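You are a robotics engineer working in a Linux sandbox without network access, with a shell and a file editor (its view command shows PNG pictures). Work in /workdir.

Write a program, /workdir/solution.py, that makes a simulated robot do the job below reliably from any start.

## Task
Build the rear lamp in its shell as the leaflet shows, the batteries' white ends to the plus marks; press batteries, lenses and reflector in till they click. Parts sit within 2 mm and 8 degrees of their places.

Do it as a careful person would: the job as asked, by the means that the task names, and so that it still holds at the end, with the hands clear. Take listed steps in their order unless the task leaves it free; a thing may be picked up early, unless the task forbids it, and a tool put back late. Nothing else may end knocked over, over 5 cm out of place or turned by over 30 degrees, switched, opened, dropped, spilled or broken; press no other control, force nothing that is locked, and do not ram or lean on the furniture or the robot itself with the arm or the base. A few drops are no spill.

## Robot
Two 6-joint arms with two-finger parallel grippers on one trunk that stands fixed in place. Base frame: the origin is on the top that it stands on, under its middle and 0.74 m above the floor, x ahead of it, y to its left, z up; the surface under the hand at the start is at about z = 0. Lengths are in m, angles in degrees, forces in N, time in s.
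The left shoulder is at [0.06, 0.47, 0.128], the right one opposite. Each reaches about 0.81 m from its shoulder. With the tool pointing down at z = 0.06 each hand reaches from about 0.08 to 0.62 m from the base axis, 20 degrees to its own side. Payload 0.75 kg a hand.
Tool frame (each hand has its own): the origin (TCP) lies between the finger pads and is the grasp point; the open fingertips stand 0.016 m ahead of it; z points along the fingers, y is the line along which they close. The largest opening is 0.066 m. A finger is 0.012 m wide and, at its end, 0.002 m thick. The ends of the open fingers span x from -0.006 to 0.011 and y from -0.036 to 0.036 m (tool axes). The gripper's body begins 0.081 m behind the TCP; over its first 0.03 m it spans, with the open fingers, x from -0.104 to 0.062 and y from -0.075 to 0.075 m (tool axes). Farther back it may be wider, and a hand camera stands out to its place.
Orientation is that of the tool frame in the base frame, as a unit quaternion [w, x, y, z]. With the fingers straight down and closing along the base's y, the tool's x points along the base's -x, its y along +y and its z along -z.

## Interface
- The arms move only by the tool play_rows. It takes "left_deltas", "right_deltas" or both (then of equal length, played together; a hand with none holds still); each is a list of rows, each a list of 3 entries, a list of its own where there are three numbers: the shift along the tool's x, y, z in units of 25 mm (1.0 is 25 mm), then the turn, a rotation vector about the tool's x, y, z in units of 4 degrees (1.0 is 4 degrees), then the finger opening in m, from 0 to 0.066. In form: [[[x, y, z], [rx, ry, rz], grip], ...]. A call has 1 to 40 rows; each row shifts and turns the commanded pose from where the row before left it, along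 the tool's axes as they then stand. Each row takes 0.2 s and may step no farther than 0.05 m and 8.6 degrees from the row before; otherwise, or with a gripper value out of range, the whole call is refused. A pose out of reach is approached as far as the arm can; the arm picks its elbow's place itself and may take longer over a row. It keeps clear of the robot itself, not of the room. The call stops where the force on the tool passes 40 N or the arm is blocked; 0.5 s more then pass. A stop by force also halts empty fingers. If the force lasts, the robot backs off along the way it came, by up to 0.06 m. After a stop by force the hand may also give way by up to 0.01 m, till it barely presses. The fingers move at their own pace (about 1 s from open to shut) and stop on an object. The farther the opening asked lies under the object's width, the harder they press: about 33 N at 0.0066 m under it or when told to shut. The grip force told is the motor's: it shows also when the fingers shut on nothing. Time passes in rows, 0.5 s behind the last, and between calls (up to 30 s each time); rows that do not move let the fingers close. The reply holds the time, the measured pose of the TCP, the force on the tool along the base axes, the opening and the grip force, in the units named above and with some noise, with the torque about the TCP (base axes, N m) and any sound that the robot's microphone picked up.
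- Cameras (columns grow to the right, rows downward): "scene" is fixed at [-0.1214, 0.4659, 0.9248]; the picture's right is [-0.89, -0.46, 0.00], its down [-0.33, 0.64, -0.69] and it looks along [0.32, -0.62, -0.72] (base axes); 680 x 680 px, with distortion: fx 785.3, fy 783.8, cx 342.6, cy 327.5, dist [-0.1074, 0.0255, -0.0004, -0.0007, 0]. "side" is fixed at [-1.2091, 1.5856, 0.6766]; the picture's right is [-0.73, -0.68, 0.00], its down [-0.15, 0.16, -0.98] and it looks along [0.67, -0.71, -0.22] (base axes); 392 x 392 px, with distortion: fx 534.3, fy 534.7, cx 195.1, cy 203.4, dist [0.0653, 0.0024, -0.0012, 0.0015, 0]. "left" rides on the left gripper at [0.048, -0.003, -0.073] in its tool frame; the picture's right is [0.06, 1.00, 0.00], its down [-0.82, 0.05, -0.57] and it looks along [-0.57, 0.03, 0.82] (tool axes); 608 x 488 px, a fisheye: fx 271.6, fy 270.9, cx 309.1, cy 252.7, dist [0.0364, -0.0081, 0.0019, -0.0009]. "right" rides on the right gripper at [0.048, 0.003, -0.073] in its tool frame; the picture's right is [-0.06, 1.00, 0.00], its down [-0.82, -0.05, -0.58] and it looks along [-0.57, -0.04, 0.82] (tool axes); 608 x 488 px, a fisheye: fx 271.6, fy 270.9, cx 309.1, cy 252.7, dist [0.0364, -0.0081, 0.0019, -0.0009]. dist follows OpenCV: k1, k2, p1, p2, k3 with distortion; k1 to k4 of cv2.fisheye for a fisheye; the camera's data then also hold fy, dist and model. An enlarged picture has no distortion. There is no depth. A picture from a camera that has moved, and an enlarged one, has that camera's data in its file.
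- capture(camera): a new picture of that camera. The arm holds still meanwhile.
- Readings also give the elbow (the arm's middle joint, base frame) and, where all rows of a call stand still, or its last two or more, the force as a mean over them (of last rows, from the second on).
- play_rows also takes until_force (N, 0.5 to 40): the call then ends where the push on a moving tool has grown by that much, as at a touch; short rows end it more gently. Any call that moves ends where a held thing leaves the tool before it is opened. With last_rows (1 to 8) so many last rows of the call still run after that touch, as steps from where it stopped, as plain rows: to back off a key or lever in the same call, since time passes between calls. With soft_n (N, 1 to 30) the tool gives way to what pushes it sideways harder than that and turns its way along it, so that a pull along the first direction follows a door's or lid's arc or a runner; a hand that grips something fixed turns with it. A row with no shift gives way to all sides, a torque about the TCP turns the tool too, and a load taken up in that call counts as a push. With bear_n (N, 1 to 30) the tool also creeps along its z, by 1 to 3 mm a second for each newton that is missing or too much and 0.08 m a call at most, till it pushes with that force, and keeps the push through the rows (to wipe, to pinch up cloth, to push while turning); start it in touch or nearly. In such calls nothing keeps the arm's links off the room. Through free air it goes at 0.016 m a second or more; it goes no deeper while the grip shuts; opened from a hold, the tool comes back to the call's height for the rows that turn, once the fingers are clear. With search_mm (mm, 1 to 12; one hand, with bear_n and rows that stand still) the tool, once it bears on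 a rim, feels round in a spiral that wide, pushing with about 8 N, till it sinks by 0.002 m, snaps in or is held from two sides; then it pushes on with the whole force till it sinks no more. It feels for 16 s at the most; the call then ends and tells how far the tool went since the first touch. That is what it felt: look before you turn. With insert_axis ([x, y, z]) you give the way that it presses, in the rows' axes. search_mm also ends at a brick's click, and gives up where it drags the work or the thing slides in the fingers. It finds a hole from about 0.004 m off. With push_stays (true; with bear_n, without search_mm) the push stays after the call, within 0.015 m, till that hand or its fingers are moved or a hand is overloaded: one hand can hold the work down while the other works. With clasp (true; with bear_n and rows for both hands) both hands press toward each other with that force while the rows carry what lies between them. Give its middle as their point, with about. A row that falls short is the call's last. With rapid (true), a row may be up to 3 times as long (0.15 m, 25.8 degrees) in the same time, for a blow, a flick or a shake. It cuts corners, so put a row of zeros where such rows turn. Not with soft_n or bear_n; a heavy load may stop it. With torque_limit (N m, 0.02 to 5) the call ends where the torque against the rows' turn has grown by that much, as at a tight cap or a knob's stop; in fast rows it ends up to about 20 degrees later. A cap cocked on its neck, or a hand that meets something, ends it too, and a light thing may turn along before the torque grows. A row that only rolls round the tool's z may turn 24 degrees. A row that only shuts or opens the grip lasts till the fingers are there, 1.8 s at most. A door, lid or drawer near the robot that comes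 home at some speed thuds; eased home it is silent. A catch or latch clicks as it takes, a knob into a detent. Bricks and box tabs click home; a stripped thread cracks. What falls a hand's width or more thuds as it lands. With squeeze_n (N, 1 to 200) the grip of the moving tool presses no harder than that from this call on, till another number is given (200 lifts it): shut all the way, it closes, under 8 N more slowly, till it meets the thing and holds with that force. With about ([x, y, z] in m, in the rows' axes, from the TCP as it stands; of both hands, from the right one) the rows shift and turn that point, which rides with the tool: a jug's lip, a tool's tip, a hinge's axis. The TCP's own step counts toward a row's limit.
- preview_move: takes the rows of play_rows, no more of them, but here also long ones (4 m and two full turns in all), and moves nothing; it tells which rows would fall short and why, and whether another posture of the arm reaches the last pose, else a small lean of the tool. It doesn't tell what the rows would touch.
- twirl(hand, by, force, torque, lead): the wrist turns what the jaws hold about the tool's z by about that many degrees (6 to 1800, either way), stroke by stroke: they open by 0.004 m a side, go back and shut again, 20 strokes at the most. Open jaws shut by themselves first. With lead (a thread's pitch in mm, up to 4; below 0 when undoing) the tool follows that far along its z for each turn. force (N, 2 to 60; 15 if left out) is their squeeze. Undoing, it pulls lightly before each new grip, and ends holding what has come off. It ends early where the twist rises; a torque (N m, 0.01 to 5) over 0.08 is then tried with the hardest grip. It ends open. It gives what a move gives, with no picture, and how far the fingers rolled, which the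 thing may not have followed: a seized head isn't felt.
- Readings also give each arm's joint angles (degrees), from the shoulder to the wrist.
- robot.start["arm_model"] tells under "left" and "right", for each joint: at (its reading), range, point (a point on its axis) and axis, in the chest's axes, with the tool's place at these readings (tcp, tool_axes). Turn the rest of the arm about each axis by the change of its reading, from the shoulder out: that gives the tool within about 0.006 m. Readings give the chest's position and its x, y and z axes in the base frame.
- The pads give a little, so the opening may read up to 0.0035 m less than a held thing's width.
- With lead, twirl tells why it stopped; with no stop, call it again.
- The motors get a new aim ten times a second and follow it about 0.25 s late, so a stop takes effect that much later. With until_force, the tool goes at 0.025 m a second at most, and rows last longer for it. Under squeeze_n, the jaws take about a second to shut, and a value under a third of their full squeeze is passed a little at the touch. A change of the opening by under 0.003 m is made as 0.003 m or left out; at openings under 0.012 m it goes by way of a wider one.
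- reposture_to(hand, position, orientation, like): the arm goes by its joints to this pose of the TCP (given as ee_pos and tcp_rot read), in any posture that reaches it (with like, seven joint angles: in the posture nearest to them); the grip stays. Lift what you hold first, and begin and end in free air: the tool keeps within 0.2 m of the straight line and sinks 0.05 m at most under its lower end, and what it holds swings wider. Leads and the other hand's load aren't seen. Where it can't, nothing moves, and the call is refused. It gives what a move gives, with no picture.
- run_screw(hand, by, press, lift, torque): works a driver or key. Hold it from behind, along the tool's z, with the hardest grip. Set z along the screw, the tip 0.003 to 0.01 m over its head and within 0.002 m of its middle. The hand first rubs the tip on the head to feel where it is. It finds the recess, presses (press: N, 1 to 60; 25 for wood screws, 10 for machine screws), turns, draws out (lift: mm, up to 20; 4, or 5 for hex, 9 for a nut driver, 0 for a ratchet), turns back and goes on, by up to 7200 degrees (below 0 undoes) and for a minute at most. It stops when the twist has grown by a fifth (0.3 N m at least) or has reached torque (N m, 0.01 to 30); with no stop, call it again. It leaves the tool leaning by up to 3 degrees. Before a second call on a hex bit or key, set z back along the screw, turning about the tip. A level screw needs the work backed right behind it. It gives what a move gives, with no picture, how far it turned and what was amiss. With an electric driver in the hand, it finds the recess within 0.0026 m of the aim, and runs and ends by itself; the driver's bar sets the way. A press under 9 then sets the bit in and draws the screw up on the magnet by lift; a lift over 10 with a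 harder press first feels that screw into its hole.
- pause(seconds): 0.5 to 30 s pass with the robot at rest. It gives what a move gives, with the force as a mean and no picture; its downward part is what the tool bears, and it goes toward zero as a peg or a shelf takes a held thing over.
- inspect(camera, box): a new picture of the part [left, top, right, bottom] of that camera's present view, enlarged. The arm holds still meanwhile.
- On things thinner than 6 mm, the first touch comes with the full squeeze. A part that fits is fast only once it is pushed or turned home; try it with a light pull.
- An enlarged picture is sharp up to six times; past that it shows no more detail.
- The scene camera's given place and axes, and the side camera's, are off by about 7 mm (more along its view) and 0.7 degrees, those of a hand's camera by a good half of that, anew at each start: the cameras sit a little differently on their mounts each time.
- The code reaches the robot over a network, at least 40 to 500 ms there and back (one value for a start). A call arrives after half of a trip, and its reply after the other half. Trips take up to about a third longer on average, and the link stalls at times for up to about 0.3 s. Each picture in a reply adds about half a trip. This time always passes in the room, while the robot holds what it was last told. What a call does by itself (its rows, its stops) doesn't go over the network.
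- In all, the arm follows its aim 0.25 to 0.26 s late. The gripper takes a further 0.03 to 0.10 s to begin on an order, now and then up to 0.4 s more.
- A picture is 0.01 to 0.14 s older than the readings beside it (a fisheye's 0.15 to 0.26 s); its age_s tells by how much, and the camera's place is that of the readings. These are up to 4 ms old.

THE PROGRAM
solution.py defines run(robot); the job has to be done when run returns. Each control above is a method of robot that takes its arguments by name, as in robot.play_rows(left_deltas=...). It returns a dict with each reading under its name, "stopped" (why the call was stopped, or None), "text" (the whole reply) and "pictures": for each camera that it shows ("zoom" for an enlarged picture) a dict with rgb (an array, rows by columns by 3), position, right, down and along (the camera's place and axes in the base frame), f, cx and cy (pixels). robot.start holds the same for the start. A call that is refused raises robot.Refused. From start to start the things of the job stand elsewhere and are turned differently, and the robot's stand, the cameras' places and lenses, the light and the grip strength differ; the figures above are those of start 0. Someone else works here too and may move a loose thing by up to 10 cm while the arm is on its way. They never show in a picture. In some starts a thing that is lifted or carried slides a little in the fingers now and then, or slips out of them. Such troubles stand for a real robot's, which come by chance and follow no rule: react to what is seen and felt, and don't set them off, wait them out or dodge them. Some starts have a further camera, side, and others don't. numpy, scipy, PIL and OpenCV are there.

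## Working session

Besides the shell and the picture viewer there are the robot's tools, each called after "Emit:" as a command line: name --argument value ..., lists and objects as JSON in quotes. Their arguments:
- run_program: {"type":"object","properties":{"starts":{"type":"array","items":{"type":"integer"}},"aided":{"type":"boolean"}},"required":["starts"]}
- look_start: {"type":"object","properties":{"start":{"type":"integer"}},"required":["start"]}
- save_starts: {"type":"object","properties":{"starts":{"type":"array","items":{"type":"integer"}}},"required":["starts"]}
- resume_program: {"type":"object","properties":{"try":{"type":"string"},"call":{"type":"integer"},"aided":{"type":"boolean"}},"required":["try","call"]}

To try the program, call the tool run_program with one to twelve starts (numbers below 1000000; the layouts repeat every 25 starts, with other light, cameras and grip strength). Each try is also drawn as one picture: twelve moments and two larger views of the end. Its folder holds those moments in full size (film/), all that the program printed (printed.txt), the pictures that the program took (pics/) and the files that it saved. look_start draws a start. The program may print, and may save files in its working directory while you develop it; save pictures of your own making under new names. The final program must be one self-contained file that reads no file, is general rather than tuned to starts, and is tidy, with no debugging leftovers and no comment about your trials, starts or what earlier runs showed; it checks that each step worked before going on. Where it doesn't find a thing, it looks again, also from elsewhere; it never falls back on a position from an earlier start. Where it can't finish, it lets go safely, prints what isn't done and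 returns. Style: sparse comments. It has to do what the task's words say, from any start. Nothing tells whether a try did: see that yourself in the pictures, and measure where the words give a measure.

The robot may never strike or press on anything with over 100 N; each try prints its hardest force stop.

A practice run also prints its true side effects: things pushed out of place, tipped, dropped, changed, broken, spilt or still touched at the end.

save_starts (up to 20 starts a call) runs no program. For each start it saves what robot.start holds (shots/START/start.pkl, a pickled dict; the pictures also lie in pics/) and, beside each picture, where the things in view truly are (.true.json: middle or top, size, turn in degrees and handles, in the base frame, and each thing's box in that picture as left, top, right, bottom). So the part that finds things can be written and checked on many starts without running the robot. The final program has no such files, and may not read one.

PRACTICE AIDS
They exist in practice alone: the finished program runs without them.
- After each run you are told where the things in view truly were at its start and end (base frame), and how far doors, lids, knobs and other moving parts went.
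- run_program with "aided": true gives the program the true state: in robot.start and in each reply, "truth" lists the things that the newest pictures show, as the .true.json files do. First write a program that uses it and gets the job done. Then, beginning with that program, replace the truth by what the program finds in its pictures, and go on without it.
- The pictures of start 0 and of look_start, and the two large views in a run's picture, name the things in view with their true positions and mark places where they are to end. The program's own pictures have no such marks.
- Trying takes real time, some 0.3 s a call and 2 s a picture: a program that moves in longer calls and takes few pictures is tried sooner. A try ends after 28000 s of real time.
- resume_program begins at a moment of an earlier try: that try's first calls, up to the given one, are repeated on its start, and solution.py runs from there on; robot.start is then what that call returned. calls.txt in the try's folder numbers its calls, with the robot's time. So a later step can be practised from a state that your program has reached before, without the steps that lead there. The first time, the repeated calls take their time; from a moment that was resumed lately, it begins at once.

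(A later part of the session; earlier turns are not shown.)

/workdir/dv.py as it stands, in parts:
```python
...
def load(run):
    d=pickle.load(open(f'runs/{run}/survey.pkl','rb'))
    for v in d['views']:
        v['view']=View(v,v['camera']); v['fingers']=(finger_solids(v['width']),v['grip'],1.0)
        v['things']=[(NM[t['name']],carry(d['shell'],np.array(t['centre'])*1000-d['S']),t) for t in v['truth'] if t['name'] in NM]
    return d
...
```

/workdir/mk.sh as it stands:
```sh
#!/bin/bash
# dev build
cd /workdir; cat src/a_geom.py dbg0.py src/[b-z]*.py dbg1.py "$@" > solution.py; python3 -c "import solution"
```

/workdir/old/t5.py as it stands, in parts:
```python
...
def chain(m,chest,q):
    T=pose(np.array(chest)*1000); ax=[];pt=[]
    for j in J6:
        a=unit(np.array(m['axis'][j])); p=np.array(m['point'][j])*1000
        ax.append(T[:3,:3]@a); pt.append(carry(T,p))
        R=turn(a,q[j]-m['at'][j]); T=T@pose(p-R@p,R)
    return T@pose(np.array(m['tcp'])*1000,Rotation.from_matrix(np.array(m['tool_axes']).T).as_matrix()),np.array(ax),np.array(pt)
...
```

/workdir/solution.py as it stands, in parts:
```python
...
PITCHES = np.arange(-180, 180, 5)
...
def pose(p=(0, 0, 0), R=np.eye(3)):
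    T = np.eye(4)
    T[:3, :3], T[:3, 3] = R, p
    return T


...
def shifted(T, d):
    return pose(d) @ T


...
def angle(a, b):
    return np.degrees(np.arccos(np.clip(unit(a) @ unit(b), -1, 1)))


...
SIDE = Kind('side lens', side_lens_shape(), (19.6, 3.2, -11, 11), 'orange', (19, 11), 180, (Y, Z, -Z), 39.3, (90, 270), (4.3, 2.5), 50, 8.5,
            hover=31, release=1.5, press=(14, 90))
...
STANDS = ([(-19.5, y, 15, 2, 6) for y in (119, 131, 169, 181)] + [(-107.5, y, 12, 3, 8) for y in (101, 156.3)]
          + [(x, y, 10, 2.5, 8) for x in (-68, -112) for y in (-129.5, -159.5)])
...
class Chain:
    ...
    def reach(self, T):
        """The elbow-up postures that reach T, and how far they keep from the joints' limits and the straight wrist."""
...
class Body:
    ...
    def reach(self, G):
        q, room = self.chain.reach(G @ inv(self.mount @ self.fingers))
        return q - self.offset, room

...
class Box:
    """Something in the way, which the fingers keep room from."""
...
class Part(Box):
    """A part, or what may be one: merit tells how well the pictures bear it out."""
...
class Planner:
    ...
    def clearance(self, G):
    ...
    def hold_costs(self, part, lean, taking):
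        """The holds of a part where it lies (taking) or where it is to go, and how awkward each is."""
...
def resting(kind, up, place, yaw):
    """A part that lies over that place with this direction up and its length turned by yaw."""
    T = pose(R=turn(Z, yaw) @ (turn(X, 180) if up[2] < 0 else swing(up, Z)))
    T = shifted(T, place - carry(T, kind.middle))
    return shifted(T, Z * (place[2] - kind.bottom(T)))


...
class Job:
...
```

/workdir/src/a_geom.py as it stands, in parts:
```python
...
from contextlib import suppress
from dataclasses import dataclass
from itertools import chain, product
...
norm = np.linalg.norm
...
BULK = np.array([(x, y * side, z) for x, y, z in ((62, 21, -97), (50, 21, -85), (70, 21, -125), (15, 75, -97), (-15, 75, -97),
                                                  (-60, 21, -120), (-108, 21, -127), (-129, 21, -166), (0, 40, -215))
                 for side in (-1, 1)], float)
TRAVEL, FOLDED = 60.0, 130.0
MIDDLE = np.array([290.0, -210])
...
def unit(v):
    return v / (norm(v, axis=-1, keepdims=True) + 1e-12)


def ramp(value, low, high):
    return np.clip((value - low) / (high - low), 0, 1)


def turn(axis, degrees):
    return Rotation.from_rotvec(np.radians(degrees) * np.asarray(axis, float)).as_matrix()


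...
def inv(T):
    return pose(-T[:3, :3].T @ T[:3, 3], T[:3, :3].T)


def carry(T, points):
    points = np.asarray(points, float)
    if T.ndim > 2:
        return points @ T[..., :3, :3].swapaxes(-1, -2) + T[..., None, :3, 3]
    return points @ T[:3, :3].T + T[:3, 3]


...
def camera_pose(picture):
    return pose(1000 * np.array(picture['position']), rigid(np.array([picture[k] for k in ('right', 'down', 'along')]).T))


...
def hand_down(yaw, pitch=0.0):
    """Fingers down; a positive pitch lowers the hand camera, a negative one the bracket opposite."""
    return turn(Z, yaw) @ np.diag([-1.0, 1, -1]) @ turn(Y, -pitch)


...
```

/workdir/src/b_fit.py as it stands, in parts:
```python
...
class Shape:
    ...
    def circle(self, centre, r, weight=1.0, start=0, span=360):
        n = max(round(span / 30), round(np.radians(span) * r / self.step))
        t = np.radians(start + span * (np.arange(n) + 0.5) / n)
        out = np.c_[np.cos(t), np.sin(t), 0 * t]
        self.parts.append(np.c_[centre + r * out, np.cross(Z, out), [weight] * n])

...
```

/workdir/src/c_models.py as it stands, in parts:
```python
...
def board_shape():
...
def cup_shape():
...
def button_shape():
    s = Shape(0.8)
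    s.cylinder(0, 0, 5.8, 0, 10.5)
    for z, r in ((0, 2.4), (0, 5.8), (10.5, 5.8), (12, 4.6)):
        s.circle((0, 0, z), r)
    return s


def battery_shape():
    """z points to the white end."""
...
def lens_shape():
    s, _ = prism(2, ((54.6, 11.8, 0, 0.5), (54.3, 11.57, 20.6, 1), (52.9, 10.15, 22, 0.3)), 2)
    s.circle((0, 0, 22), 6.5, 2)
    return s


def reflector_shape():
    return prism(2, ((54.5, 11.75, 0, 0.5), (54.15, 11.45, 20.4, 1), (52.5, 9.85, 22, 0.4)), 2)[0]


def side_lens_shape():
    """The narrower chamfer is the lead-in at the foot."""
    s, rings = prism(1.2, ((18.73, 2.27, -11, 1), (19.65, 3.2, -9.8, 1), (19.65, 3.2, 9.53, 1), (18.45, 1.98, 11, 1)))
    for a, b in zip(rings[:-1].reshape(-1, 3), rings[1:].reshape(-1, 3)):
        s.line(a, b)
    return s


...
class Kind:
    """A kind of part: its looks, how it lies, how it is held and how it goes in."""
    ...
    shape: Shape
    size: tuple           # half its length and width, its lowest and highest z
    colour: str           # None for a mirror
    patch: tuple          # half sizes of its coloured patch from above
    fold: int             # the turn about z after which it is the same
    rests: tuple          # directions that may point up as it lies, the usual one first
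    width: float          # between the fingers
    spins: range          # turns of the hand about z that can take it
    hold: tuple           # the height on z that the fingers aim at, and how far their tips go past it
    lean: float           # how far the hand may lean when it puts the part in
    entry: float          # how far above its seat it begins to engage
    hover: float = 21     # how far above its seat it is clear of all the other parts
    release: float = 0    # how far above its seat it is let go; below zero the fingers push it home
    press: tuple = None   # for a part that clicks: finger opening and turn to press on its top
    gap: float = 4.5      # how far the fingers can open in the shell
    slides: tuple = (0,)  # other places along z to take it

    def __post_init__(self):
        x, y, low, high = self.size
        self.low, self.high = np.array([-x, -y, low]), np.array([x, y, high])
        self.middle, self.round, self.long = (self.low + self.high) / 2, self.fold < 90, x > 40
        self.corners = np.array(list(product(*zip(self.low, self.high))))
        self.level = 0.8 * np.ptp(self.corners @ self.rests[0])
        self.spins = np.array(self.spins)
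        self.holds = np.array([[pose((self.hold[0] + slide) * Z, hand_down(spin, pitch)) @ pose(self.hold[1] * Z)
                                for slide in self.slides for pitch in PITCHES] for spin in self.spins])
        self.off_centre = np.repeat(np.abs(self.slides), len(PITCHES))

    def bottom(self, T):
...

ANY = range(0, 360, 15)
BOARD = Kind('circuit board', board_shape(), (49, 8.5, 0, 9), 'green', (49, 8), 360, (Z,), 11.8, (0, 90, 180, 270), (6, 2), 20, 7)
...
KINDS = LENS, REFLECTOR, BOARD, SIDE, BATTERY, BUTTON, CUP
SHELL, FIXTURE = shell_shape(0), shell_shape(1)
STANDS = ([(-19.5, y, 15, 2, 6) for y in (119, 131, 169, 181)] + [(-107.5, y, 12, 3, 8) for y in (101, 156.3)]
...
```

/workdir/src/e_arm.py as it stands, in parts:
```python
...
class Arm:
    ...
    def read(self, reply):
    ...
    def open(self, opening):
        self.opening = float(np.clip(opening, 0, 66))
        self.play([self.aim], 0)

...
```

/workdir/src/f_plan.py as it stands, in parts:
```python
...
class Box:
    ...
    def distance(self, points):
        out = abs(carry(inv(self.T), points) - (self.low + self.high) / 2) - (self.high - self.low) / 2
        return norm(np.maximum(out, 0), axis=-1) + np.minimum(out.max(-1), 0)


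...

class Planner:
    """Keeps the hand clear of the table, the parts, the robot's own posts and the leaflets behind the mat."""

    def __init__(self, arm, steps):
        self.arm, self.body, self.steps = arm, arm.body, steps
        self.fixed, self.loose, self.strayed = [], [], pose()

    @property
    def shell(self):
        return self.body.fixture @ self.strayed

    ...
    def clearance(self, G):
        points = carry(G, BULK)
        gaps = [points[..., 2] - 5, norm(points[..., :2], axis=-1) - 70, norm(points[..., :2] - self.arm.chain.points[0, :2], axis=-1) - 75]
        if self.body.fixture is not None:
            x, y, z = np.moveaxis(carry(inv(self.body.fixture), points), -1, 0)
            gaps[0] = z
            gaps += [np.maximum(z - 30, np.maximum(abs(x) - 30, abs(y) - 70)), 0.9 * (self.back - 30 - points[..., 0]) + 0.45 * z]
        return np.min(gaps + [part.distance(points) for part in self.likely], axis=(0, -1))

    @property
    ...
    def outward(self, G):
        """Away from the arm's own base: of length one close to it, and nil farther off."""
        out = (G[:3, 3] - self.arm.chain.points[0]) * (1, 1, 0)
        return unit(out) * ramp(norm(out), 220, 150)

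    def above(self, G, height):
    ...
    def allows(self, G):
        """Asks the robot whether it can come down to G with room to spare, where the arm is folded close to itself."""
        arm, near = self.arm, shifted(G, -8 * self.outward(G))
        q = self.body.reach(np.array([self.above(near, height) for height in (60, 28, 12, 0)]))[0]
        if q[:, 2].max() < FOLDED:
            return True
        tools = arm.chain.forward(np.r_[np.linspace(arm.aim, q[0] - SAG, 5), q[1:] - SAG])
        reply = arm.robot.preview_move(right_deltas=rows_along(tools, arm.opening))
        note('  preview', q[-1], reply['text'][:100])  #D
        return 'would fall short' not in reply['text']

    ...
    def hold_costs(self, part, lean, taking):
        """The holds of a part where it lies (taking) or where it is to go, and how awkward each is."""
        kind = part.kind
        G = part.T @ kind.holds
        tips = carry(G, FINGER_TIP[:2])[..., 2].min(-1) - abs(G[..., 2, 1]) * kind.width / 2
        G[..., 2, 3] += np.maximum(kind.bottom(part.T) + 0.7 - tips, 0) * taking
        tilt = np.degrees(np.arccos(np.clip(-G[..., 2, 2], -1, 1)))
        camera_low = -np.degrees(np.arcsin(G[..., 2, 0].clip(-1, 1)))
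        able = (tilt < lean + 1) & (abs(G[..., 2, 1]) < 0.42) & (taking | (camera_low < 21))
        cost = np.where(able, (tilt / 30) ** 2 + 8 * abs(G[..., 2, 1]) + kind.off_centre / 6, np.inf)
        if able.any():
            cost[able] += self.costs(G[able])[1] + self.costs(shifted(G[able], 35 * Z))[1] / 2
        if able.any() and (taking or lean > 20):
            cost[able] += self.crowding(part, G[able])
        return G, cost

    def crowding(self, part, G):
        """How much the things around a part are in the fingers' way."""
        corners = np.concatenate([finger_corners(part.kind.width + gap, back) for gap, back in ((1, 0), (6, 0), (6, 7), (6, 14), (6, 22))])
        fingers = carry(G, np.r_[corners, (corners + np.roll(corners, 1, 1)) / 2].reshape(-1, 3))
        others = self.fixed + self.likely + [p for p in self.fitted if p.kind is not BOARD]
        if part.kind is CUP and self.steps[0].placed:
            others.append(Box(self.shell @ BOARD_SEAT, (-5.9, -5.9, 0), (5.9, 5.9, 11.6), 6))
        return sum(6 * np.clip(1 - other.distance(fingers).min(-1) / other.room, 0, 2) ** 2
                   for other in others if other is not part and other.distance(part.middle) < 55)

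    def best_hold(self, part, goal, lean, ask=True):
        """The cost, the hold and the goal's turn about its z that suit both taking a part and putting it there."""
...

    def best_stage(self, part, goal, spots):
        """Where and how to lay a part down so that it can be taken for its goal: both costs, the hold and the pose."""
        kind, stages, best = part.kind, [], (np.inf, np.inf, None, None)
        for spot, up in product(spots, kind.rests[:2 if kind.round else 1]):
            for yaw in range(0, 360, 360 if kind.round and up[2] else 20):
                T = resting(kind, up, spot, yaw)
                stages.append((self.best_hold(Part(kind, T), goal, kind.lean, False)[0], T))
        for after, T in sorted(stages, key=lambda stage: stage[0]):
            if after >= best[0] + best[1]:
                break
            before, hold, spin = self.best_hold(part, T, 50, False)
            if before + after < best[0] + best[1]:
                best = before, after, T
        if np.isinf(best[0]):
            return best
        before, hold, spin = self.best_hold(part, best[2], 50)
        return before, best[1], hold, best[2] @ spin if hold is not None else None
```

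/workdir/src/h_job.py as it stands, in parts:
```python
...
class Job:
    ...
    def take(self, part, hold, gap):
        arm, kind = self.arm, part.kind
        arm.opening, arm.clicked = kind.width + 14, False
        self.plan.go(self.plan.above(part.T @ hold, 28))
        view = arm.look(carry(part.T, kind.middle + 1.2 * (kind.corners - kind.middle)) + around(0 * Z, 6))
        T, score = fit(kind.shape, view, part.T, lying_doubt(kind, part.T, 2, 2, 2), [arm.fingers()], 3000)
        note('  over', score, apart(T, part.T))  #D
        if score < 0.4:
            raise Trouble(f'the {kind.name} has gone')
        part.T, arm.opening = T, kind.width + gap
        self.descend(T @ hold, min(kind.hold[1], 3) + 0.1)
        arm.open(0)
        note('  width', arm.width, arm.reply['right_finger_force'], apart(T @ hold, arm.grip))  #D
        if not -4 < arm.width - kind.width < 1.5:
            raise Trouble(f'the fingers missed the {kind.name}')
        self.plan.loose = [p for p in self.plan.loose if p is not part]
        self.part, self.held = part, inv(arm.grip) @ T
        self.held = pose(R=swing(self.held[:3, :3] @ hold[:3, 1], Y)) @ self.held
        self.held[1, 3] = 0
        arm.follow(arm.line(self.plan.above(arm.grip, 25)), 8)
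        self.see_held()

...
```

Emit:
run_program --starts '[8]' --aided true

```text
start 8: the program ran to its end; ended at 74 s after 140 calls; force stops 0; side effects: none; picture: runs/030_start8/film.png
truly, at the start (base frame, m): circuit board middle [0.106, -0.172, 0.006], turned 168.0 degrees; mirror cup middle [0.229, -0.358, 0.009], turned 55.0 degrees; mirror cup middle [0.396, 0.071, 0.005], turned -45.0 degrees; lamp button middle [0.255, -0.097, 0.01], turned 28.0 degrees; battery middle [0.237, -0.293, 0.009], turned -89.0 degrees; side lens middle [0.25, -0.216, 0.007], turned 19.0 degrees; battery middle [0.278, -0.367, 0.009], turned -90.0 degrees; side lens middle [0.131, -0.05, 0.003], turned -120.0 degrees; lamp lens middle [0.425, -0.38, 0.015], turned 81.0 degrees; reflector middle [0.108, -0.312, 0.011], turned 114.0 degrees; new jockey wheel middle [0.238, 0.355, 0.015], turned -90.0 degrees; lamp shell middle [0.33, -0.21, 0.012], turned -90.0 degrees; cage plate middle [0.44, 0.222, 0.014], turned -90.0 degrees; new jockey wheel middle [0.238, 0.27, 0.015], turned -90.0 degrees; leaflet middle [0.629, 0.25, 0.133], turned -90.0 degrees; folded orange t-shirt middle [0.122, -0.713, 0.052], turned -180.0 degrees
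truly, at the end (base frame, m): circuit board middle [0.106, -0.172, 0.006], turned 168.0 degrees; mirror cup middle [0.229, -0.358, 0.009], turned 55.0 degrees; mirror cup middle [0.396, 0.071, 0.005], turned -45.0 degrees; lamp button middle [0.255, -0.097, 0.01], turned 28.0 degrees; battery middle [0.237, -0.293, 0.009], turned -89.0 degrees; side lens middle [0.25, -0.216, 0.007], turned 19.0 degrees; battery middle [0.278, -0.367, 0.009], turned -90.0 degrees; side lens middle [0.131, -0.05, 0.003], turned -120.0 degrees; lamp lens middle [0.425, -0.38, 0.015], turned 81.0 degrees; reflector middle [0.108, -0.312, 0.011], turned 114.0 degrees; lamp shell middle [0.33, -0.21, 0.012], turned -90.0 degrees; scrap tray middle [0.295, 0.082, 0.011], turned -90.0 degrees; new jockey wheel middle [0.238, 0.355, 0.015], turned -90.0 degrees; cage plate middle [0.44, 0.222, 0.014], turned -90.0 degrees; new jockey wheel middle [0.238, 0.27, 0.015], turned -90.0 degrees; worn jockey wheel middle [0.47, 0.053, 0.003], turned -90.0 degrees
```

```bash
cd /workdir && ./mk.sh && cat > u40.py <<'E'
import pickle,re,numpy as np, solution as S, collections
out=pickle.load(open('runs/030_start8/post.pkl','rb'))
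print(out[3][-1][:600]); print()
tab=collections.defaultdict(dict); why=collections.Counter()
for direction,pitch,yaw,rs,G,q,text in out:
    m=re.search(r'fall short: row ([\d, ]+) \((row \d+: [^;]*)',text)
    if not m: tab[direction,pitch][yaw]='  ok%3d  '%rs[-1]; continue
    rows=[int(x) for x in m.group(1).split(',')]; why[m.group(2).split(':')[1]]+=1
    k=rows[-1]
    while k-1 in rows: k-=1
    k=max(k-6,0)   # first index in rs that is short
    P=S.carry(G[k],S.BULK)
    tab[direction,pitch][yaw]='%3d(%3d)%s'%(rs[k],np.linalg.norm(P[:,:2],axis=1).min(),' ' if rows[-1]==len(rs)+5 else '*')
print(why)
for k,v in tab.items(): print('%4d %3d'%k,' '.join(v.get(y,'    -    ') for y in range(-180,180,30)))
E
python3 u40.py
```

```text
every row is in reach

Counter({" the arm would meet the robot's body": 129})
 -10   0 120( 10)*  90( 37)* 105( 31)*   ok105    95( 46)*  70(  4)*  75(  8)*  80( 30)* 105( 31)* 105( 28)* 100( 49)* 105( 17)*
 -10  25  50( 12)*  70( 24)*  95( 61)*   ok115   120( 28)* 100(  6)* 125(  6)* 115( 33)* 115( 35)* 100( 50)*  80( 40)*  55(  5)*
 -10 -25 190( 11)* 125( 40)* 115( 35)* 100( 50)*  75( 49)*  50( 32)*   ok 40    65( 40)*  90( 58)* 105( 29)* 125( 33)* 160( 33)*
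 -10  45   ok 40    55( 57)*     -         -     135( 29)* 165( 16)* 170( 18)* 145( 36)* 115( 37)*   ok160    70( 66)*  45( 56)*
 -60   0 105( 40)* 105( 33)* 105( 40)*   ok175    85( 25)*  75( 16)* 100( 36)* 105( 33)* 110( 44)*  85( 25)* 130( 21)* 105( 35)*
 -60  25  90( 56)* 105( 40)* 120( 29)*     -     125( 22)* 105( 12)* 120( 29)* 105( 40)*  95( 61)*  65( 14)*  60( 24)*  60( 10)*
 -60 -25 125( 34)* 105( 40)*  90( 64)*     -       ok 40    55( 33)*  85( 59)* 105( 40)* 125( 34)* 125( 28)* 195( 22)* 120( 23)*
 -60  45  80( 72)* 100( 63)* 125( 33)*     -     180( 47)* 140( 42)* 130( 38)* 105( 65)*  85( 76)*   ok190     ok 40    50( 56)*
-100   0 110( 33)* 100( 49)*  75(  4)*  85( 15)*  85( 33)* 110( 36)* 110( 33)* 110( 56)*  90( 25)* 140(  9)* 100( 46)* 115( 41)*
-100  25 110( 34)* 125( 33)* 110( 12)* 130( 11)* 120( 37)* 120( 40)* 105( 53)*  90( 49)*  65( 14)*  75( 28)*  75( 29)* 100( 64)*
-100 -25 105( 53)*  85( 59)*  60( 41)*  45( 31)*  65( 40)*  95( 61)* 110( 34)* 130( 37)* 160( 33)* 200( 16)* 200(107)* 200(113)*
-100  45 110( 51)* 140( 34)* 150( 15)* 195( 40)* 150( 41)* 125( 45)* 100( 78)*  80( 76)*  50( 60)*   ok 50    60( 61)*  90( 77)*
```

```bash
cd /workdir && cat > u41.py <<'E'
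import pickle,numpy as np,cv2,solution as S
st=pickle.load(open('shots/8/start.pkl','rb'))
ims=[]
for cam in ('scene','side'):
    if cam not in st['pictures']: continue
    p=st['pictures'][cam]; C=S.camera_pose(p)
    def px(P):
        P=S.carry(S.inv(C),P)
        return cv2.projectPoints(P,np.zeros(3),np.zeros(3),np.array([[p['f'],0,p['cx']],[0,p.get('fy',p['f']),p['cy']],[0,0,1]]),np.array(p['dist'],float))[0][:,0]
    k=3
    im=cv2.resize((255*(p['rgb'][...,::-1]/255.)**0.6).astype(np.uint8),None,fx=k,fy=k,interpolation=cv2.INTER_CUBIC)
    a=np.linspace(0,6.29,40)
    for z,r in ((0,45),(20,45),(50,30),(100,20),(150,20),(200,20),(300,20)):
        for u in px(np.c_[r*np.cos(a),r*np.sin(a),0*a+z]): cv2.circle(im,tuple(np.rint((u+.5)*k).astype(int)),1,(0,255,255),-1)
    c=((px(np.array([[0,0,120.]]))[0])*k).astype(int)
    im=cv2.copyMakeBorder(im,400,400,400,400,0)
    ims.append(im[c[1]:c[1]+800,c[0]:c[0]+800])
cv2.imwrite('v/a.png',np.hstack(ims))
E
python3 u41.py; ls runs/029_start8/pics | tail -60 | head -30 | tr '\n' ' '
```

```text
614_zoom.json 614_zoom.png 616_zoom.json 616_zoom.png 618_zoom.json 618_zoom.png 620_zoom.json 620_zoom.png 626_zoom.json 626_zoom.png 629_zoom.json 629_zoom.png 631_zoom.json 631_zoom.png 633_zoom.json 633_zoom.png 635_zoom.json 635_zoom.png 641_zoom.json 641_zoom.png 643_zoom.json 643_zoom.png 645_zoom.json 645_zoom.png 647_zoom.json 647_zoom.png 649_zoom.json 649_zoom.png 656_zoom.json 656_zoom.png 
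```

View /workdir/v/a.png

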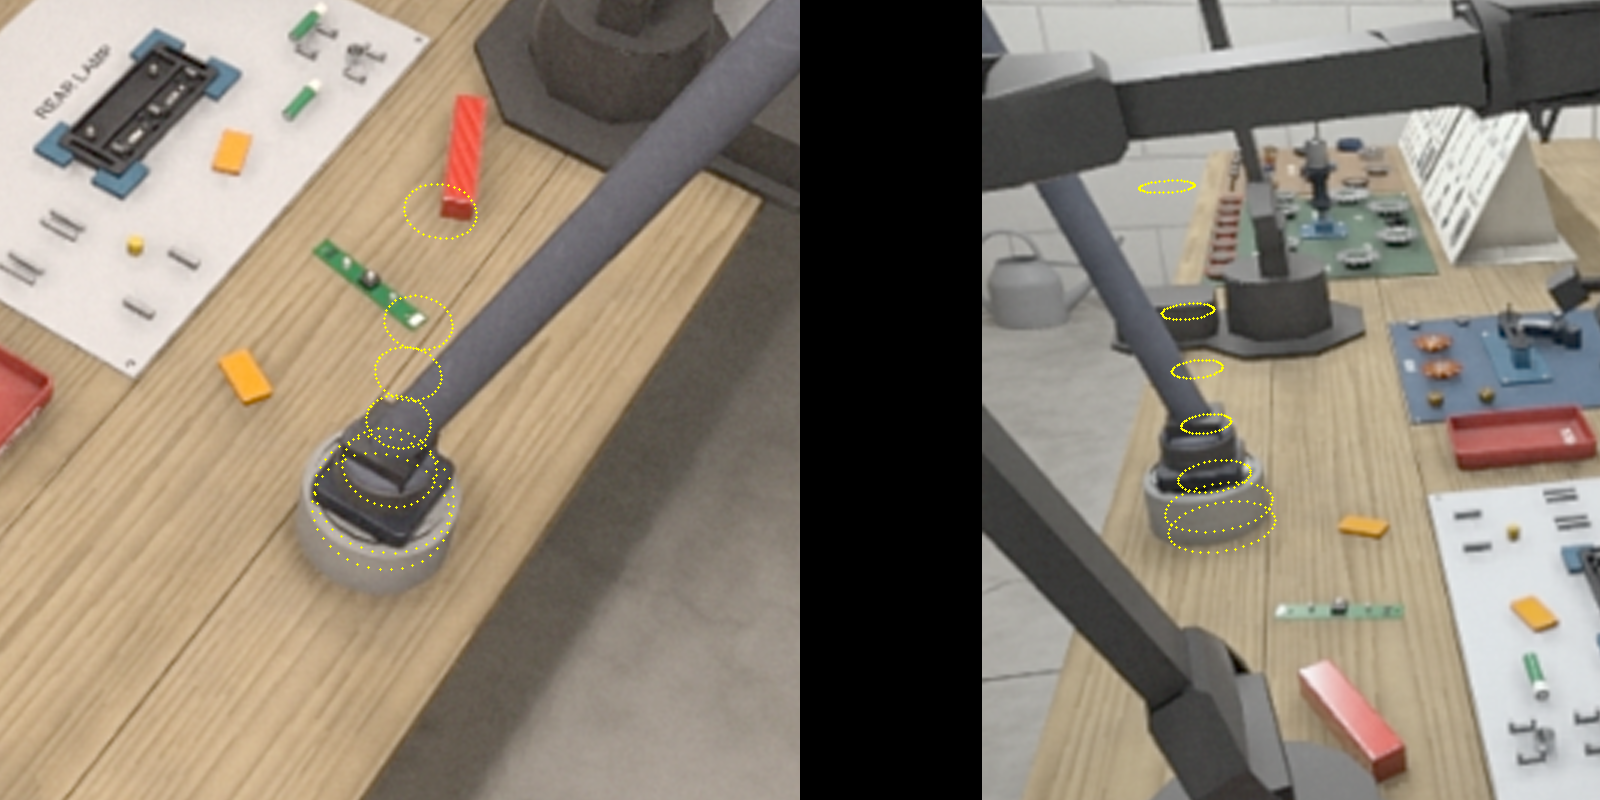

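```bash
cd /workdir && cat > harness.py <<'E'
import pickle,numpy as np,solution as S
from solution import *
class Fake:
    def __init__(s,n=0): s.start=pickle.load(open(f'shots/{n}/start.pkl','rb'))
    def preview_move(s,**k): return {'text':'ok'}
S.note=lambda *a:None
def job(n=0,shell=(335,-215)):
    j=Job(Fake(n)); j.body.fixture=pose((*shell,4)); j.plan.fixed=[Box(j.body.fixture,(x-a,y-b,0),(x+a,y+b,top),2) for x,y,a,b,top in STANDS]
    return j
E
cat > u42.py <<'E'
from harness import *
j=job(14,(336,-215)); p=Part(SIDE,resting(SIDE,Y,np.array([515,-8,0.]),78))
G,c=j.plan.hold_costs(p,52,True)
for a in range(2):
  for k in range(len(PITCHES)):
    g=G[a,k]; t=angle(g[:3,2],-Z)
    if t<55:
        q,room=j.body.reach(g); print(a,round(t),g[:3,2].round(2),'camx',g[0,0].round(1),q.round(),round(float(room)),round(float(j.plan.clearance(g))),round(float(j.body.reach(shifted(g,35*Z))[1])),c[a,k].round(2))
print(j.arm.chain.limits, j.arm.chain.points.round())
E
python3 u42.py; python3 - <<'E'
import json,glob
for n in range(15):
    for f in glob.glob(f'/workdir/shots/{n}/pics/*scene*.true.json'):
        t=json.load(open(f)); t=t if isinstance(t,list) else t.get('things',t)
        print(n,[(x['centre'],x['size'],x.get('yaw',x.get('turn'))) for x in t if x['name']=='leaflet'])
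E
```

```text
0 50 [ 0.75 -0.16 -0.64] camx 0.6 [ 59.  60.  46. -53.  65. -89.] 10 0 13 inf
0 45 [ 0.69 -0.15 -0.71] camx 0.7 [ 58.  60.  43. -47.  66. -94.] 10 14 12 3.29
0 40 [ 0.63 -0.13 -0.77] camx 0.7 [  57.   61.   39.  -40.   68. -100.] 9 28 11 2.34
0 35 [ 0.56 -0.12 -0.82] camx 0.8 [  55.   63.   34.  -34.   72. -105.] 7 25 8 2.16
0 30 [ 0.49 -0.1  -0.87] camx 0.8 [  54.   66.   25.  -28.   77. -110.] 4 17 -5 inf
0 25 [ 0.41 -0.09 -0.91] camx 0.9 [  53.   73.    9.  -22.   86. -116.] -90 10 -90 inf
0 20 [ 0.33 -0.07 -0.94] camx 0.9 [  51.   74.    7.  -17.   89. -118.] -90 2 -90 inf
0 15 [ 0.25 -0.05 -0.97] camx 0.9 [  50.   62.   30.  -13.   78. -117.] -90 -8 -90 inf
0 10 [ 0.17 -0.04 -0.98] camx 1.0 [  48.   62.   29.   -8.   81. -119.] -90 -17 -90 inf
0 5 [ 0.09 -0.02 -1.  ] camx 1.0 [  47.   62.   29.   -4.   84. -121.] -90 -27 -90 inf
0 0 [ 0. -0. -1.] camx 1.0 [  45.   63.   28.   -0.   87. -123.] -90 -37 -90 inf
0 5 [-0.09  0.02 -1.  ] camx 1.0 [  44.   63.   27.    4.   90. -124.] -90 -47 -90 inf
0 10 [-0.17  0.04 -0.98] camx 1.0 [  43.   64.   27.    7.   93. -125.] -90 -56 -90 inf
0 15 [-0.25  0.05 -0.97] camx 0.9 [  41.   64.   26.   11.   96. -126.] -90 -67 -90 inf
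0 20 [-0.33  0.07 -0.94] camx 0.9 [  40.   65.   26.   14.   99. -127.] -90 -78 -90 inf
0 25 [-0.41  0.09 -0.91] camx 0.9 [  39.   66.   25.   17.  102. -128.] -90 -89 -90 inf
0 30 [-0.49  0.1  -0.87] camx 0.8 [  38.   66.   25.   19.  105. -129.] -90 -99 -90 inf
0 35 [-0.56  0.12 -0.82] camx 0.8 [  37.   67.   25.   22.  108. -130.] -90 -109 -90 inf
0 40 [-0.63  0.13 -0.77] camx 0.7 [  36.   68.   24.   24.  111. -130.] -90 -118 -90 inf
0 45 [-0.69  0.15 -0.71] camx 0.7 [  35.   69.   24.   27.  114. -131.] -90 -127 -90 inf
0 50 [-0.75  0.16 -0.64] camx 0.6 [  34.   70.   24.   29.  116. -131.] -90 -135 -90 inf
0 55 [-0.8   0.17 -0.57] camx 0.6 [  34.   71.   24.   31.  119. -132.] -90 -142 -90 inf
1 55 [-0.8   0.17 -0.57] camx -0.6 [ 33.  71.  24.  30. 119.  46.] -90 -212 -90 inf
1 50 [-0.75  0.16 -0.64] camx -0.6 [ 34.  70.  24.  28. 117.  47.] -90 -204 -90 inf
1 45 [-0.69  0.15 -0.71] camx -0.7 [ 35.  69.  24.  26. 114.  48.] -90 -195 -90 inf
1 40 [-0.63  0.13 -0.77] camx -0.7 [ 36.  68.  24.  24. 111.  49.] -90 -184 -90 inf
1 35 [-0.56  0.12 -0.82] camx -0.8 [ 37.  67.  25.  22. 108.  50.] -90 -173 -90 inf
1 30 [-0.49  0.1  -0.87] camx -0.8 [ 38.  67.  25.  19. 105.  50.] -90 -160 -90 inf
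1 25 [-0.41  0.09 -0.91] camx -0.9 [ 39.  66.  25.  16. 102.  51.] -90 -146 -90 inf
1 20 [-0.33  0.07 -0.94] camx -0.9 [40. 65. 26. 14. 99. 52.] -90 -131 -90 inf
1 15 [-0.25  0.05 -0.97] camx -0.9 [41. 64. 26. 11. 96. 53.] -90 -116 -90 inf
1 10 [-0.17  0.04 -0.98] camx -1.0 [42. 64. 26.  7. 93. 54.] -90 -99 -90 inf
1 5 [-0.09  0.02 -1.  ] camx -1.0 [43. 63. 27.  4. 90. 55.] -90 -82 -90 inf
1 0 [ 0. -0. -1.] camx -1.0 [45. 63. 28.  0. 87. 57.] -90 -65 -90 inf
1 5 [ 0.09 -0.02 -1.  ] camx -1.0 [46. 62. 28. -4. 85. 58.] -90 -50 -90 inf
1 10 [ 0.17 -0.04 -0.98] camx -1.0 [48. 62. 29. -8. 82. 60.] -90 -36 -90 inf
1 15 [ 0.25 -0.05 -0.97] camx -0.9 [ 49.  62.  30. -13.  79.  62.] -90 -21 -90 inf
1 20 [ 0.33 -0.07 -0.94] camx -0.9 [ 51.  65.  24. -17.  81.  64.] -90 -7 -90 inf
1 25 [ 0.41 -0.09 -0.91] camx -0.9 [ 52.  74.   6. -22.  86.  63.] -90 7 -90 inf
1 30 [ 0.49 -0.1  -0.87] camx -0.8 [ 53.  69.  19. -27.  80.  67.] 1 21 -90 inf
1 35 [ 0.56 -0.12 -0.82] camx -0.8 [ 55.  64.  31. -33.  73.  73.] 6 35 7 2.23
1 40 [ 0.63 -0.13 -0.77] camx -0.7 [ 56.  62.  37. -40.  69.  79.] 8 33 10 2.4
1 45 [ 0.69 -0.15 -0.71] camx -0.7 [ 57.  61.  42. -46.  67.  84.] 9 25 12 2.79
1 50 [ 0.75 -0.16 -0.64] camx -0.6 [ 59.  60.  45. -52.  66.  90.] 10 16 12 3.68
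[[-175.  175.]
 [-104.   70.]
 [   2.  178.]
 [-175.  175.]
 [-105.  126.]
 [-175.  175.]] [[  60. -470.   80.]
 [  60. -470.  128.]
 [ 101. -467.  431.]
 [ 300. -454.  442.]
 [ 400. -448.  448.]
 [ 398. -447.  343.]]
0 [([0.629, 0.25, 0.133], [0.42, 0.193, 0.265], -90.0)]
1 [([0.614, -0.245, 0.133], [0.42, 0.193, 0.265], -95.0), ([0.629, 0.25, 0.133], [0.42, 0.193, 0.265], -90.0)]
2 [([0.629, 0.25, 0.133], [0.42, 0.193, 0.265], -90.0)]
3 []
4 [([0.629, 0.25, 0.133], [0.42, 0.193, 0.265], -90.0)]
5 [([0.629, 0.25, 0.133], [0.42, 0.193, 0.265], -90.0)]
6 [([0.629, 0.25, 0.133], [0.42, 0.193, 0.265], -90.0)]
7 []
8 [([0.629, 0.25, 0.133], [0.42, 0.193, 0.265], -90.0)]
9 [([0.629, 0.25, 0.133], [0.42, 0.193, 0.265], -90.0)]
10 [([0.629, 0.25, 0.133], [0.42, 0.193, 0.265], -90.0), ([0.598, -0.296, 0.133], [0.42, 0.193, 0.265], -93.0)]
11 [([0.629, 0.25, 0.133], [0.42, 0.193, 0.265], -90.0)]
12 [([0.62, -0.267, 0.133], [0.42, 0.193, 0.265], -88.0)]
13 []
14 []
```

```bash
cd /workdir && cat > u42.py <<'E'
from harness import *
j=job(14,(336,-215))
for yaw in (78,258):
  p=Part(SIDE,resting(SIDE,Y,np.array([515,-8,0.]),yaw))
  r=j.plan.best_stage(p,j.plan.shell@j.steps[8].seat,np.array([[250.0, -227.0, 5.0], [409.0, -355.0, 5.0], [412.0, -75.0, 5.0]]))
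  print(p.T[:3,2].round(2),r[:2])
E
python3 u42.py; sed -n 415,421p runs/029_start14/log.txt | cut -c1-200; head -24 runs/029_start14/log.txt | cut -c1-120; python3 - <<'E'
import numpy as np
k=np.load('/workdir/runs/029_start14/kin.npy'); print(k[:,1].max(), k[:,2].min())
E
```

```text
[ 0.98 -0.21  0.  ] (np.float64(3.5225176760079977), np.float64(4.504616708625067))
[-0.98  0.21  0.  ] (np.float64(2.9609655721550103), np.float64(4.504616708625066))
106   shell 0.62 [ 0.31  0.5  -0.09 -0.03  0.06  0.01]
106   fitted 0.68 [-0.08 -0.01  0.92 -0.09 -0.15 -0.07] reflector
106   fitted 0.68 [-0.08  0.    0.93 -0.16 -0.17 -0.1 ] reflector
107   ways [(0.34, [-0.2, -1.0, 0.0]), (0.16, [0.2, 1.0, -0.1]), (-0.13, [0.1, -0.0, 1.0])]
107 side lens [515.17  -8.47   3.95] cost inf tilt 91.46
107   restage inf inf [[250.0, -227.0, 5.0], [409.0, -355.0, 5.0], [412.0, -75.0, 5.0]]
107 TROUBLE the side lens is out of reach
  0 spot 1.2776942 [ 317.39 -208.19   10.  ] -2
  1   first 0.80 [-1.58 -0.32  8.23  0.65  2.28 -0.39]
  1 facing [51.18 18.05]
  2   shell 0.79 [-1.37 -0.65 -0.71  0.27  0.46 -0.06]
  3   shell 0.68 [ 1.24  0.03  0.21 -0.27  0.39 -0.03]
  4   shell 0.74 [ 2.89 -0.48 -0.21 -0.13 -0.47  0.06]
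  5   shell 0.77 [ 0.33 -0.25 -0.13 -0.09  0.22  0.03]
  6   shell 0.78 [ 0.12 -0.24  0.31 -0.13  0.28 -0.02]
  7   shell 0.79 [ 0.04 -0.41 -0.03 -0.18  0.02 -0.02]
  8   shell 0.72 [ 0.1   0.5   0.1  -0.13 -0.   -0.03]
  9   shell 0.75 [-0.1   0.21  0.22  0.04 -0.04  0.02]
 10 fingers 0.93 [ 3.74  2.05 -6.99 -0.16  0.45 -0.28]
 18   saw lamp lens [ 429.67 -122.58   14.36] 0.67
 18   saw lamp lens [303.4  -90.01  13.01] 0.12
 18   saw reflector [303.4  -89.49  14.97] 0.66
 18   saw reflector [ 431.15 -123.2    14.53] 0.45
 18   saw reflector [297.32  45.39  15.44] 0.27
 18   saw reflector [242.04 -88.45  12.78] 0.17
 18   saw reflector [319.66 108.46  13.04] 0.15
 18   saw circuit board [ 109.57 -234.79    8.17] 0.43
 18   saw side lens [516.11  -7.16   1.87] 0.60
 18   saw side lens [ 434.67 -260.62    4.2 ] 0.60
 18   saw battery [ 318.66 -343.96    6.55] 0.78
 18   saw battery [ 353.33 -349.97    4.9 ] 0.77
51.714367669998566 41.85760355942859
```

```bash
cd /workdir && python3 - <<'E'
def sub(f, a, b, n=1):
    s=open(f).read(); assert s.count(a)>=1, a
    if n: assert s.count(a)==n, (a, s.count(a))
    open(f,'w').write(s.replace(a,b))
A,M,P,J='src/a_geom.py','src/c_models.py','src/f_plan.py','src/h_job.py'
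sub(A,"from dataclasses import dataclass","from dataclasses import dataclass, replace")
sub(A,"TRAVEL, FOLDED","""OUTLINE = np.r_[BULK, [(x, y * side, z) for x, y, z in ((0, 28, 0), (0, 46, -40), (0, 48, -97), (-35, 0, -97), (0, 40, -150)) for side in (-1, 1)]]
TRAVEL, FOLDED""")
sub(M,"""    hold: tuple           # the height on z that the fingers aim at, and how far their tips go past it
""","""    seats: list           # where the fingers aim, the best first; they close along its y
    depth: float          # how far their tips go past that
""".replace("seats: list           #","aims: list            #"))
sub(M,"""    slides: tuple = (0,)  # other places along z to take it
""","")
sub(M,"""        self.holds = np.array([[pose((self.hold[0] + slide) * Z, hand_down(spin, pitch)) @ pose(self.hold[1] * Z)
                                for slide in self.slides for pitch in PITCHES] for spin in self.spins])
        self.off_centre = np.repeat(np.abs(self.slides), len(PITCHES))
""","""        holds = np.array([aim @ pose(R=hand_down(0, pitch)) @ pose(self.depth * Z) for aim in self.aims for pitch in PITCHES])
        self.holds = np.array([pose(R=turn(Z, spin)) @ holds for spin in self.spins])
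        self.off_centre = np.repeat([norm((aim - self.aims[0])[:3, 3]) / 6 / (1 + 4 * self.long) for aim in self.aims], len(PITCHES))
""")
s=open(M).read()
a=s.index("ANY = range"); b=s.index("KINDS = ")
s=s[:a]+'''def along(axis, *places):
    return [pose(place * axis) for place in places]


ANY = range(0, 360, 15)
BOARD = Kind('circuit board', board_shape(), (49, 8.5, 0, 9), 'green', (49, 8), 360, (Z,), 11.8, (0, 90, 180, 270), along(Z, 6), 2, 20, 7)
CUP = Kind('mirror cup', cup_shape(), (7.8, 7.8, 0, 10), None, (7, 7), 15, (Z, X, -Z), 15.6, ANY, along(Z, 6.8), 3, 50, 7.5)
BUTTON = Kind('button', button_shape(), (5.8, 5.8, 0, 12), 'yellow', (5, 5), 15, (Z, X, -Z), 11.6, ANY, along(Z, 7.5), 3, 50, 4.5)
BATTERY = Kind('battery', battery_shape(), (5.2, 5.2, -22, 22), 'green', (16, 5), 15, (X,), 10.3, ANY, along(Z, 0, -8, 8), 2.5, 20, 8,
               release=-2, press=(16, 0))
LENS = Kind('lamp lens', lens_shape(), (54.5, 11.8, 0, 22), 'red', (54, 12), 180, (Z,), 23.6, (0, 180), along(Z, 17), 5, 20, 8,
            hover=31, release=-2, press=(50, 0))
REFLECTOR = Kind('reflector', reflector_shape(), (54.5, 11.8, 0, 22), 'red', (54, 12), 180, (Z,), 23.6, (0, 180), along(Z, 18.5), 3, 20, 9,
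                 hover=31, release=3, press=(50, 0), gap=2.4)
SIDE = Kind('side lens', side_lens_shape(), (19.6, 3.2, -11, 11), 'orange', (19, 11), 180, (Y, Z, -Z), 39.3, (90, 270), along(Z, 4.3), 2.5,
            50, 8.5, hover=31, release=1.5, press=(14, 90))
'''+s[b:]
open(M,'w').write(s)
sub(M,"SHELL, FIXTURE = shell_shape","""
# Other holds, good only for taking a part to a better place.
END_ON = [pose(R=turn(X, 90)), pose(R=turn(X, -90))]
SPARE = {SIDE: replace(SIDE, width=22, spins=(0, 180), aims=END_ON), BATTERY: replace(BATTERY, width=44.3, aims=END_ON),
         **{kind: replace(kind, aims=[pose((x, 0, 15)) for x in (0, -20, 20, -40, 40)], depth=5) for kind in (LENS, REFLECTOR)}}

SHELL, FIXTURE = shell_shape""")
sub(P,"""        gaps = [points[..., 2] - 5, norm(points[..., :2], axis=-1) - 70, norm(points[..., :2] - self.arm.chain.points[0, :2], axis=-1) - 75]
""","""        gaps = [points[..., 2] - 5, norm(points[..., :2] - self.arm.chain.points[0, :2], axis=-1) - 75]
""")
sub(P,"""        return np.min(gaps + [part.distance(points) for part in self.likely], axis=(0, -1))
""","""        return np.minimum(np.min(gaps + [part.distance(points) for part in self.likely], axis=(0, -1)), trunk_gap(G))
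""")
sub(P,"""class Planner:""","""def trunk_gap(G):
    \"\"\"How far the hand is from the trunk, a foot with a post that leans backward.\"\"\"
    x, y, z = np.moveaxis(carry(G, OUTLINE), -1, 0)
    return (np.hypot(x + 0.58 * np.maximum(z - 100, 0), y) - np.interp(z, (45, 70, 110), (58, 46, 32))).min(-1)


class Planner:""")
sub(P,"""        \"\"\"Away from the arm's own base: of length one close to it, and nil farther off.\"\"\"
        out = (G[:3, 3] - self.arm.chain.points[0]) * (1, 1, 0)
        return unit(out) * ramp(norm(out), 220, 150)
""","""        \"\"\"Away from the arm's own base or the trunk: of length one close to them, and nil farther off.\"\"\"
        base, trunk = (G[:3, 3] - self.arm.chain.points[0]) * (1, 1, 0), G[:3, 3] * (1, 1, 0)
        return unit(base) * ramp(norm(base), 220, 150) + unit(trunk) * ramp(norm(trunk), 170, 110)
""")
sub(P,"where the arm is folded close to itself.","where the arm is close to itself or the trunk.")
sub(P,"if q[:, 2].max() < FOLDED:","if q[:, 2].max() < FOLDED and trunk_gap(G) > 50:")
sub(P,"kind.off_centre / 6","kind.off_centre")
sub(P,"if other is not part and other.distance","if other.T is not part.T and other.distance")
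s=open(P).read()
a=s.index("    def best_stage")
s=s[:a]+'''    def best_stage(self, part, goal, spots):
        """Where to lay a part down so that it can be taken for its goal: the costs of both moves, the part as held, the hold and the pose."""
        kind, stages, best = part.kind, [], (np.inf, np.inf, None, None, None)
        for spot, up in product(spots, kind.rests[:2 if kind.round else 1]):
            for yaw in range(0, 360, 360 if kind.round and up[2] else 20):
                T = resting(kind, up, spot, yaw)
                stages.append((self.best_hold(Part(kind, T), goal, kind.lean, False)[0], T))
        stages.sort(key=lambda stage: stage[0])
        for way, extra in [(part, 0)] + [(Part(SPARE[kind], part.T), 1.5) for kind in {kind} & set(SPARE)]:
            least, chosen = best[0] + best[1], None
            for after, T in stages:
                if after + extra >= least:
                    break
                cost = self.best_hold(way, T, 50, False)[0] + extra + after
                if cost < least:
                    least, chosen = cost, (after, T)
            if chosen:
                before, hold, spin = self.best_hold(way, chosen[1], 50)
                if before + extra + chosen[0] < best[0] + best[1]:
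                    best = before + extra, chosen[0], way, hold, chosen[1] @ spin
        return best
'''
open(P,'w').write(s)
sub(J,"min(kind.hold[1], 3)","min(kind.depth, 3)")
sub(J,"if p is not part]","if p.T is not lay]")
sub(J,"        part.T, arm.opening = T, kind.width + gap\n","        lay, part.T, arm.opening = part.T, T, kind.width + gap\n")
E
grep -n "lay\b" src/h_job.py; sed -n '/def take/,/def lower/p' src/h_job.py
```

```text
202:        lay, part.T, arm.opening = part.T, T, kind.width + gap
208:        self.plan.loose = [p for p in self.plan.loose if p.T is not lay]
275:        """Frees the hand after a step went wrong. What it still holds goes back to where it lay."""
    def take(self, part, hold, gap):
        arm, kind = self.arm, part.kind
        arm.opening, arm.clicked = kind.width + 14, False
        self.plan.go(self.plan.above(part.T @ hold, 28))
        view = arm.look(carry(part.T, kind.middle + 1.2 * (kind.corners - kind.middle)) + around(0 * Z, 6))
        T, score = fit(kind.shape, view, part.T, lying_doubt(kind, part.T, 2, 2, 2), [arm.fingers()], 3000)
        note('  over', score, apart(T, part.T))  #D
        if score < 0.4:
            raise Trouble(f'the {kind.name} has gone')
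        lay, part.T, arm.opening = part.T, T, kind.width + gap
        self.descend(T @ hold, min(kind.depth, 3) + 0.1)
        arm.open(0)
        note('  width', arm.width, arm.reply['right_finger_force'], apart(T @ hold, arm.grip))  #D
        if not -4 < arm.width - kind.width < 1.5:
            raise Trouble(f'the fingers missed the {kind.name}')
        self.plan.loose = [p for p in self.plan.loose if p.T is not lay]
        self.part, self.held = part, inv(arm.grip) @ T
        self.held = pose(R=swing(self.held[:3, :3] @ hold[:3, 1], Y)) @ self.held
        self.held[1, 3] = 0
        arm.follow(arm.line(self.plan.above(arm.grip, 25)), 8)
        self.see_held()

    def lower(self, goal, end, push):
```

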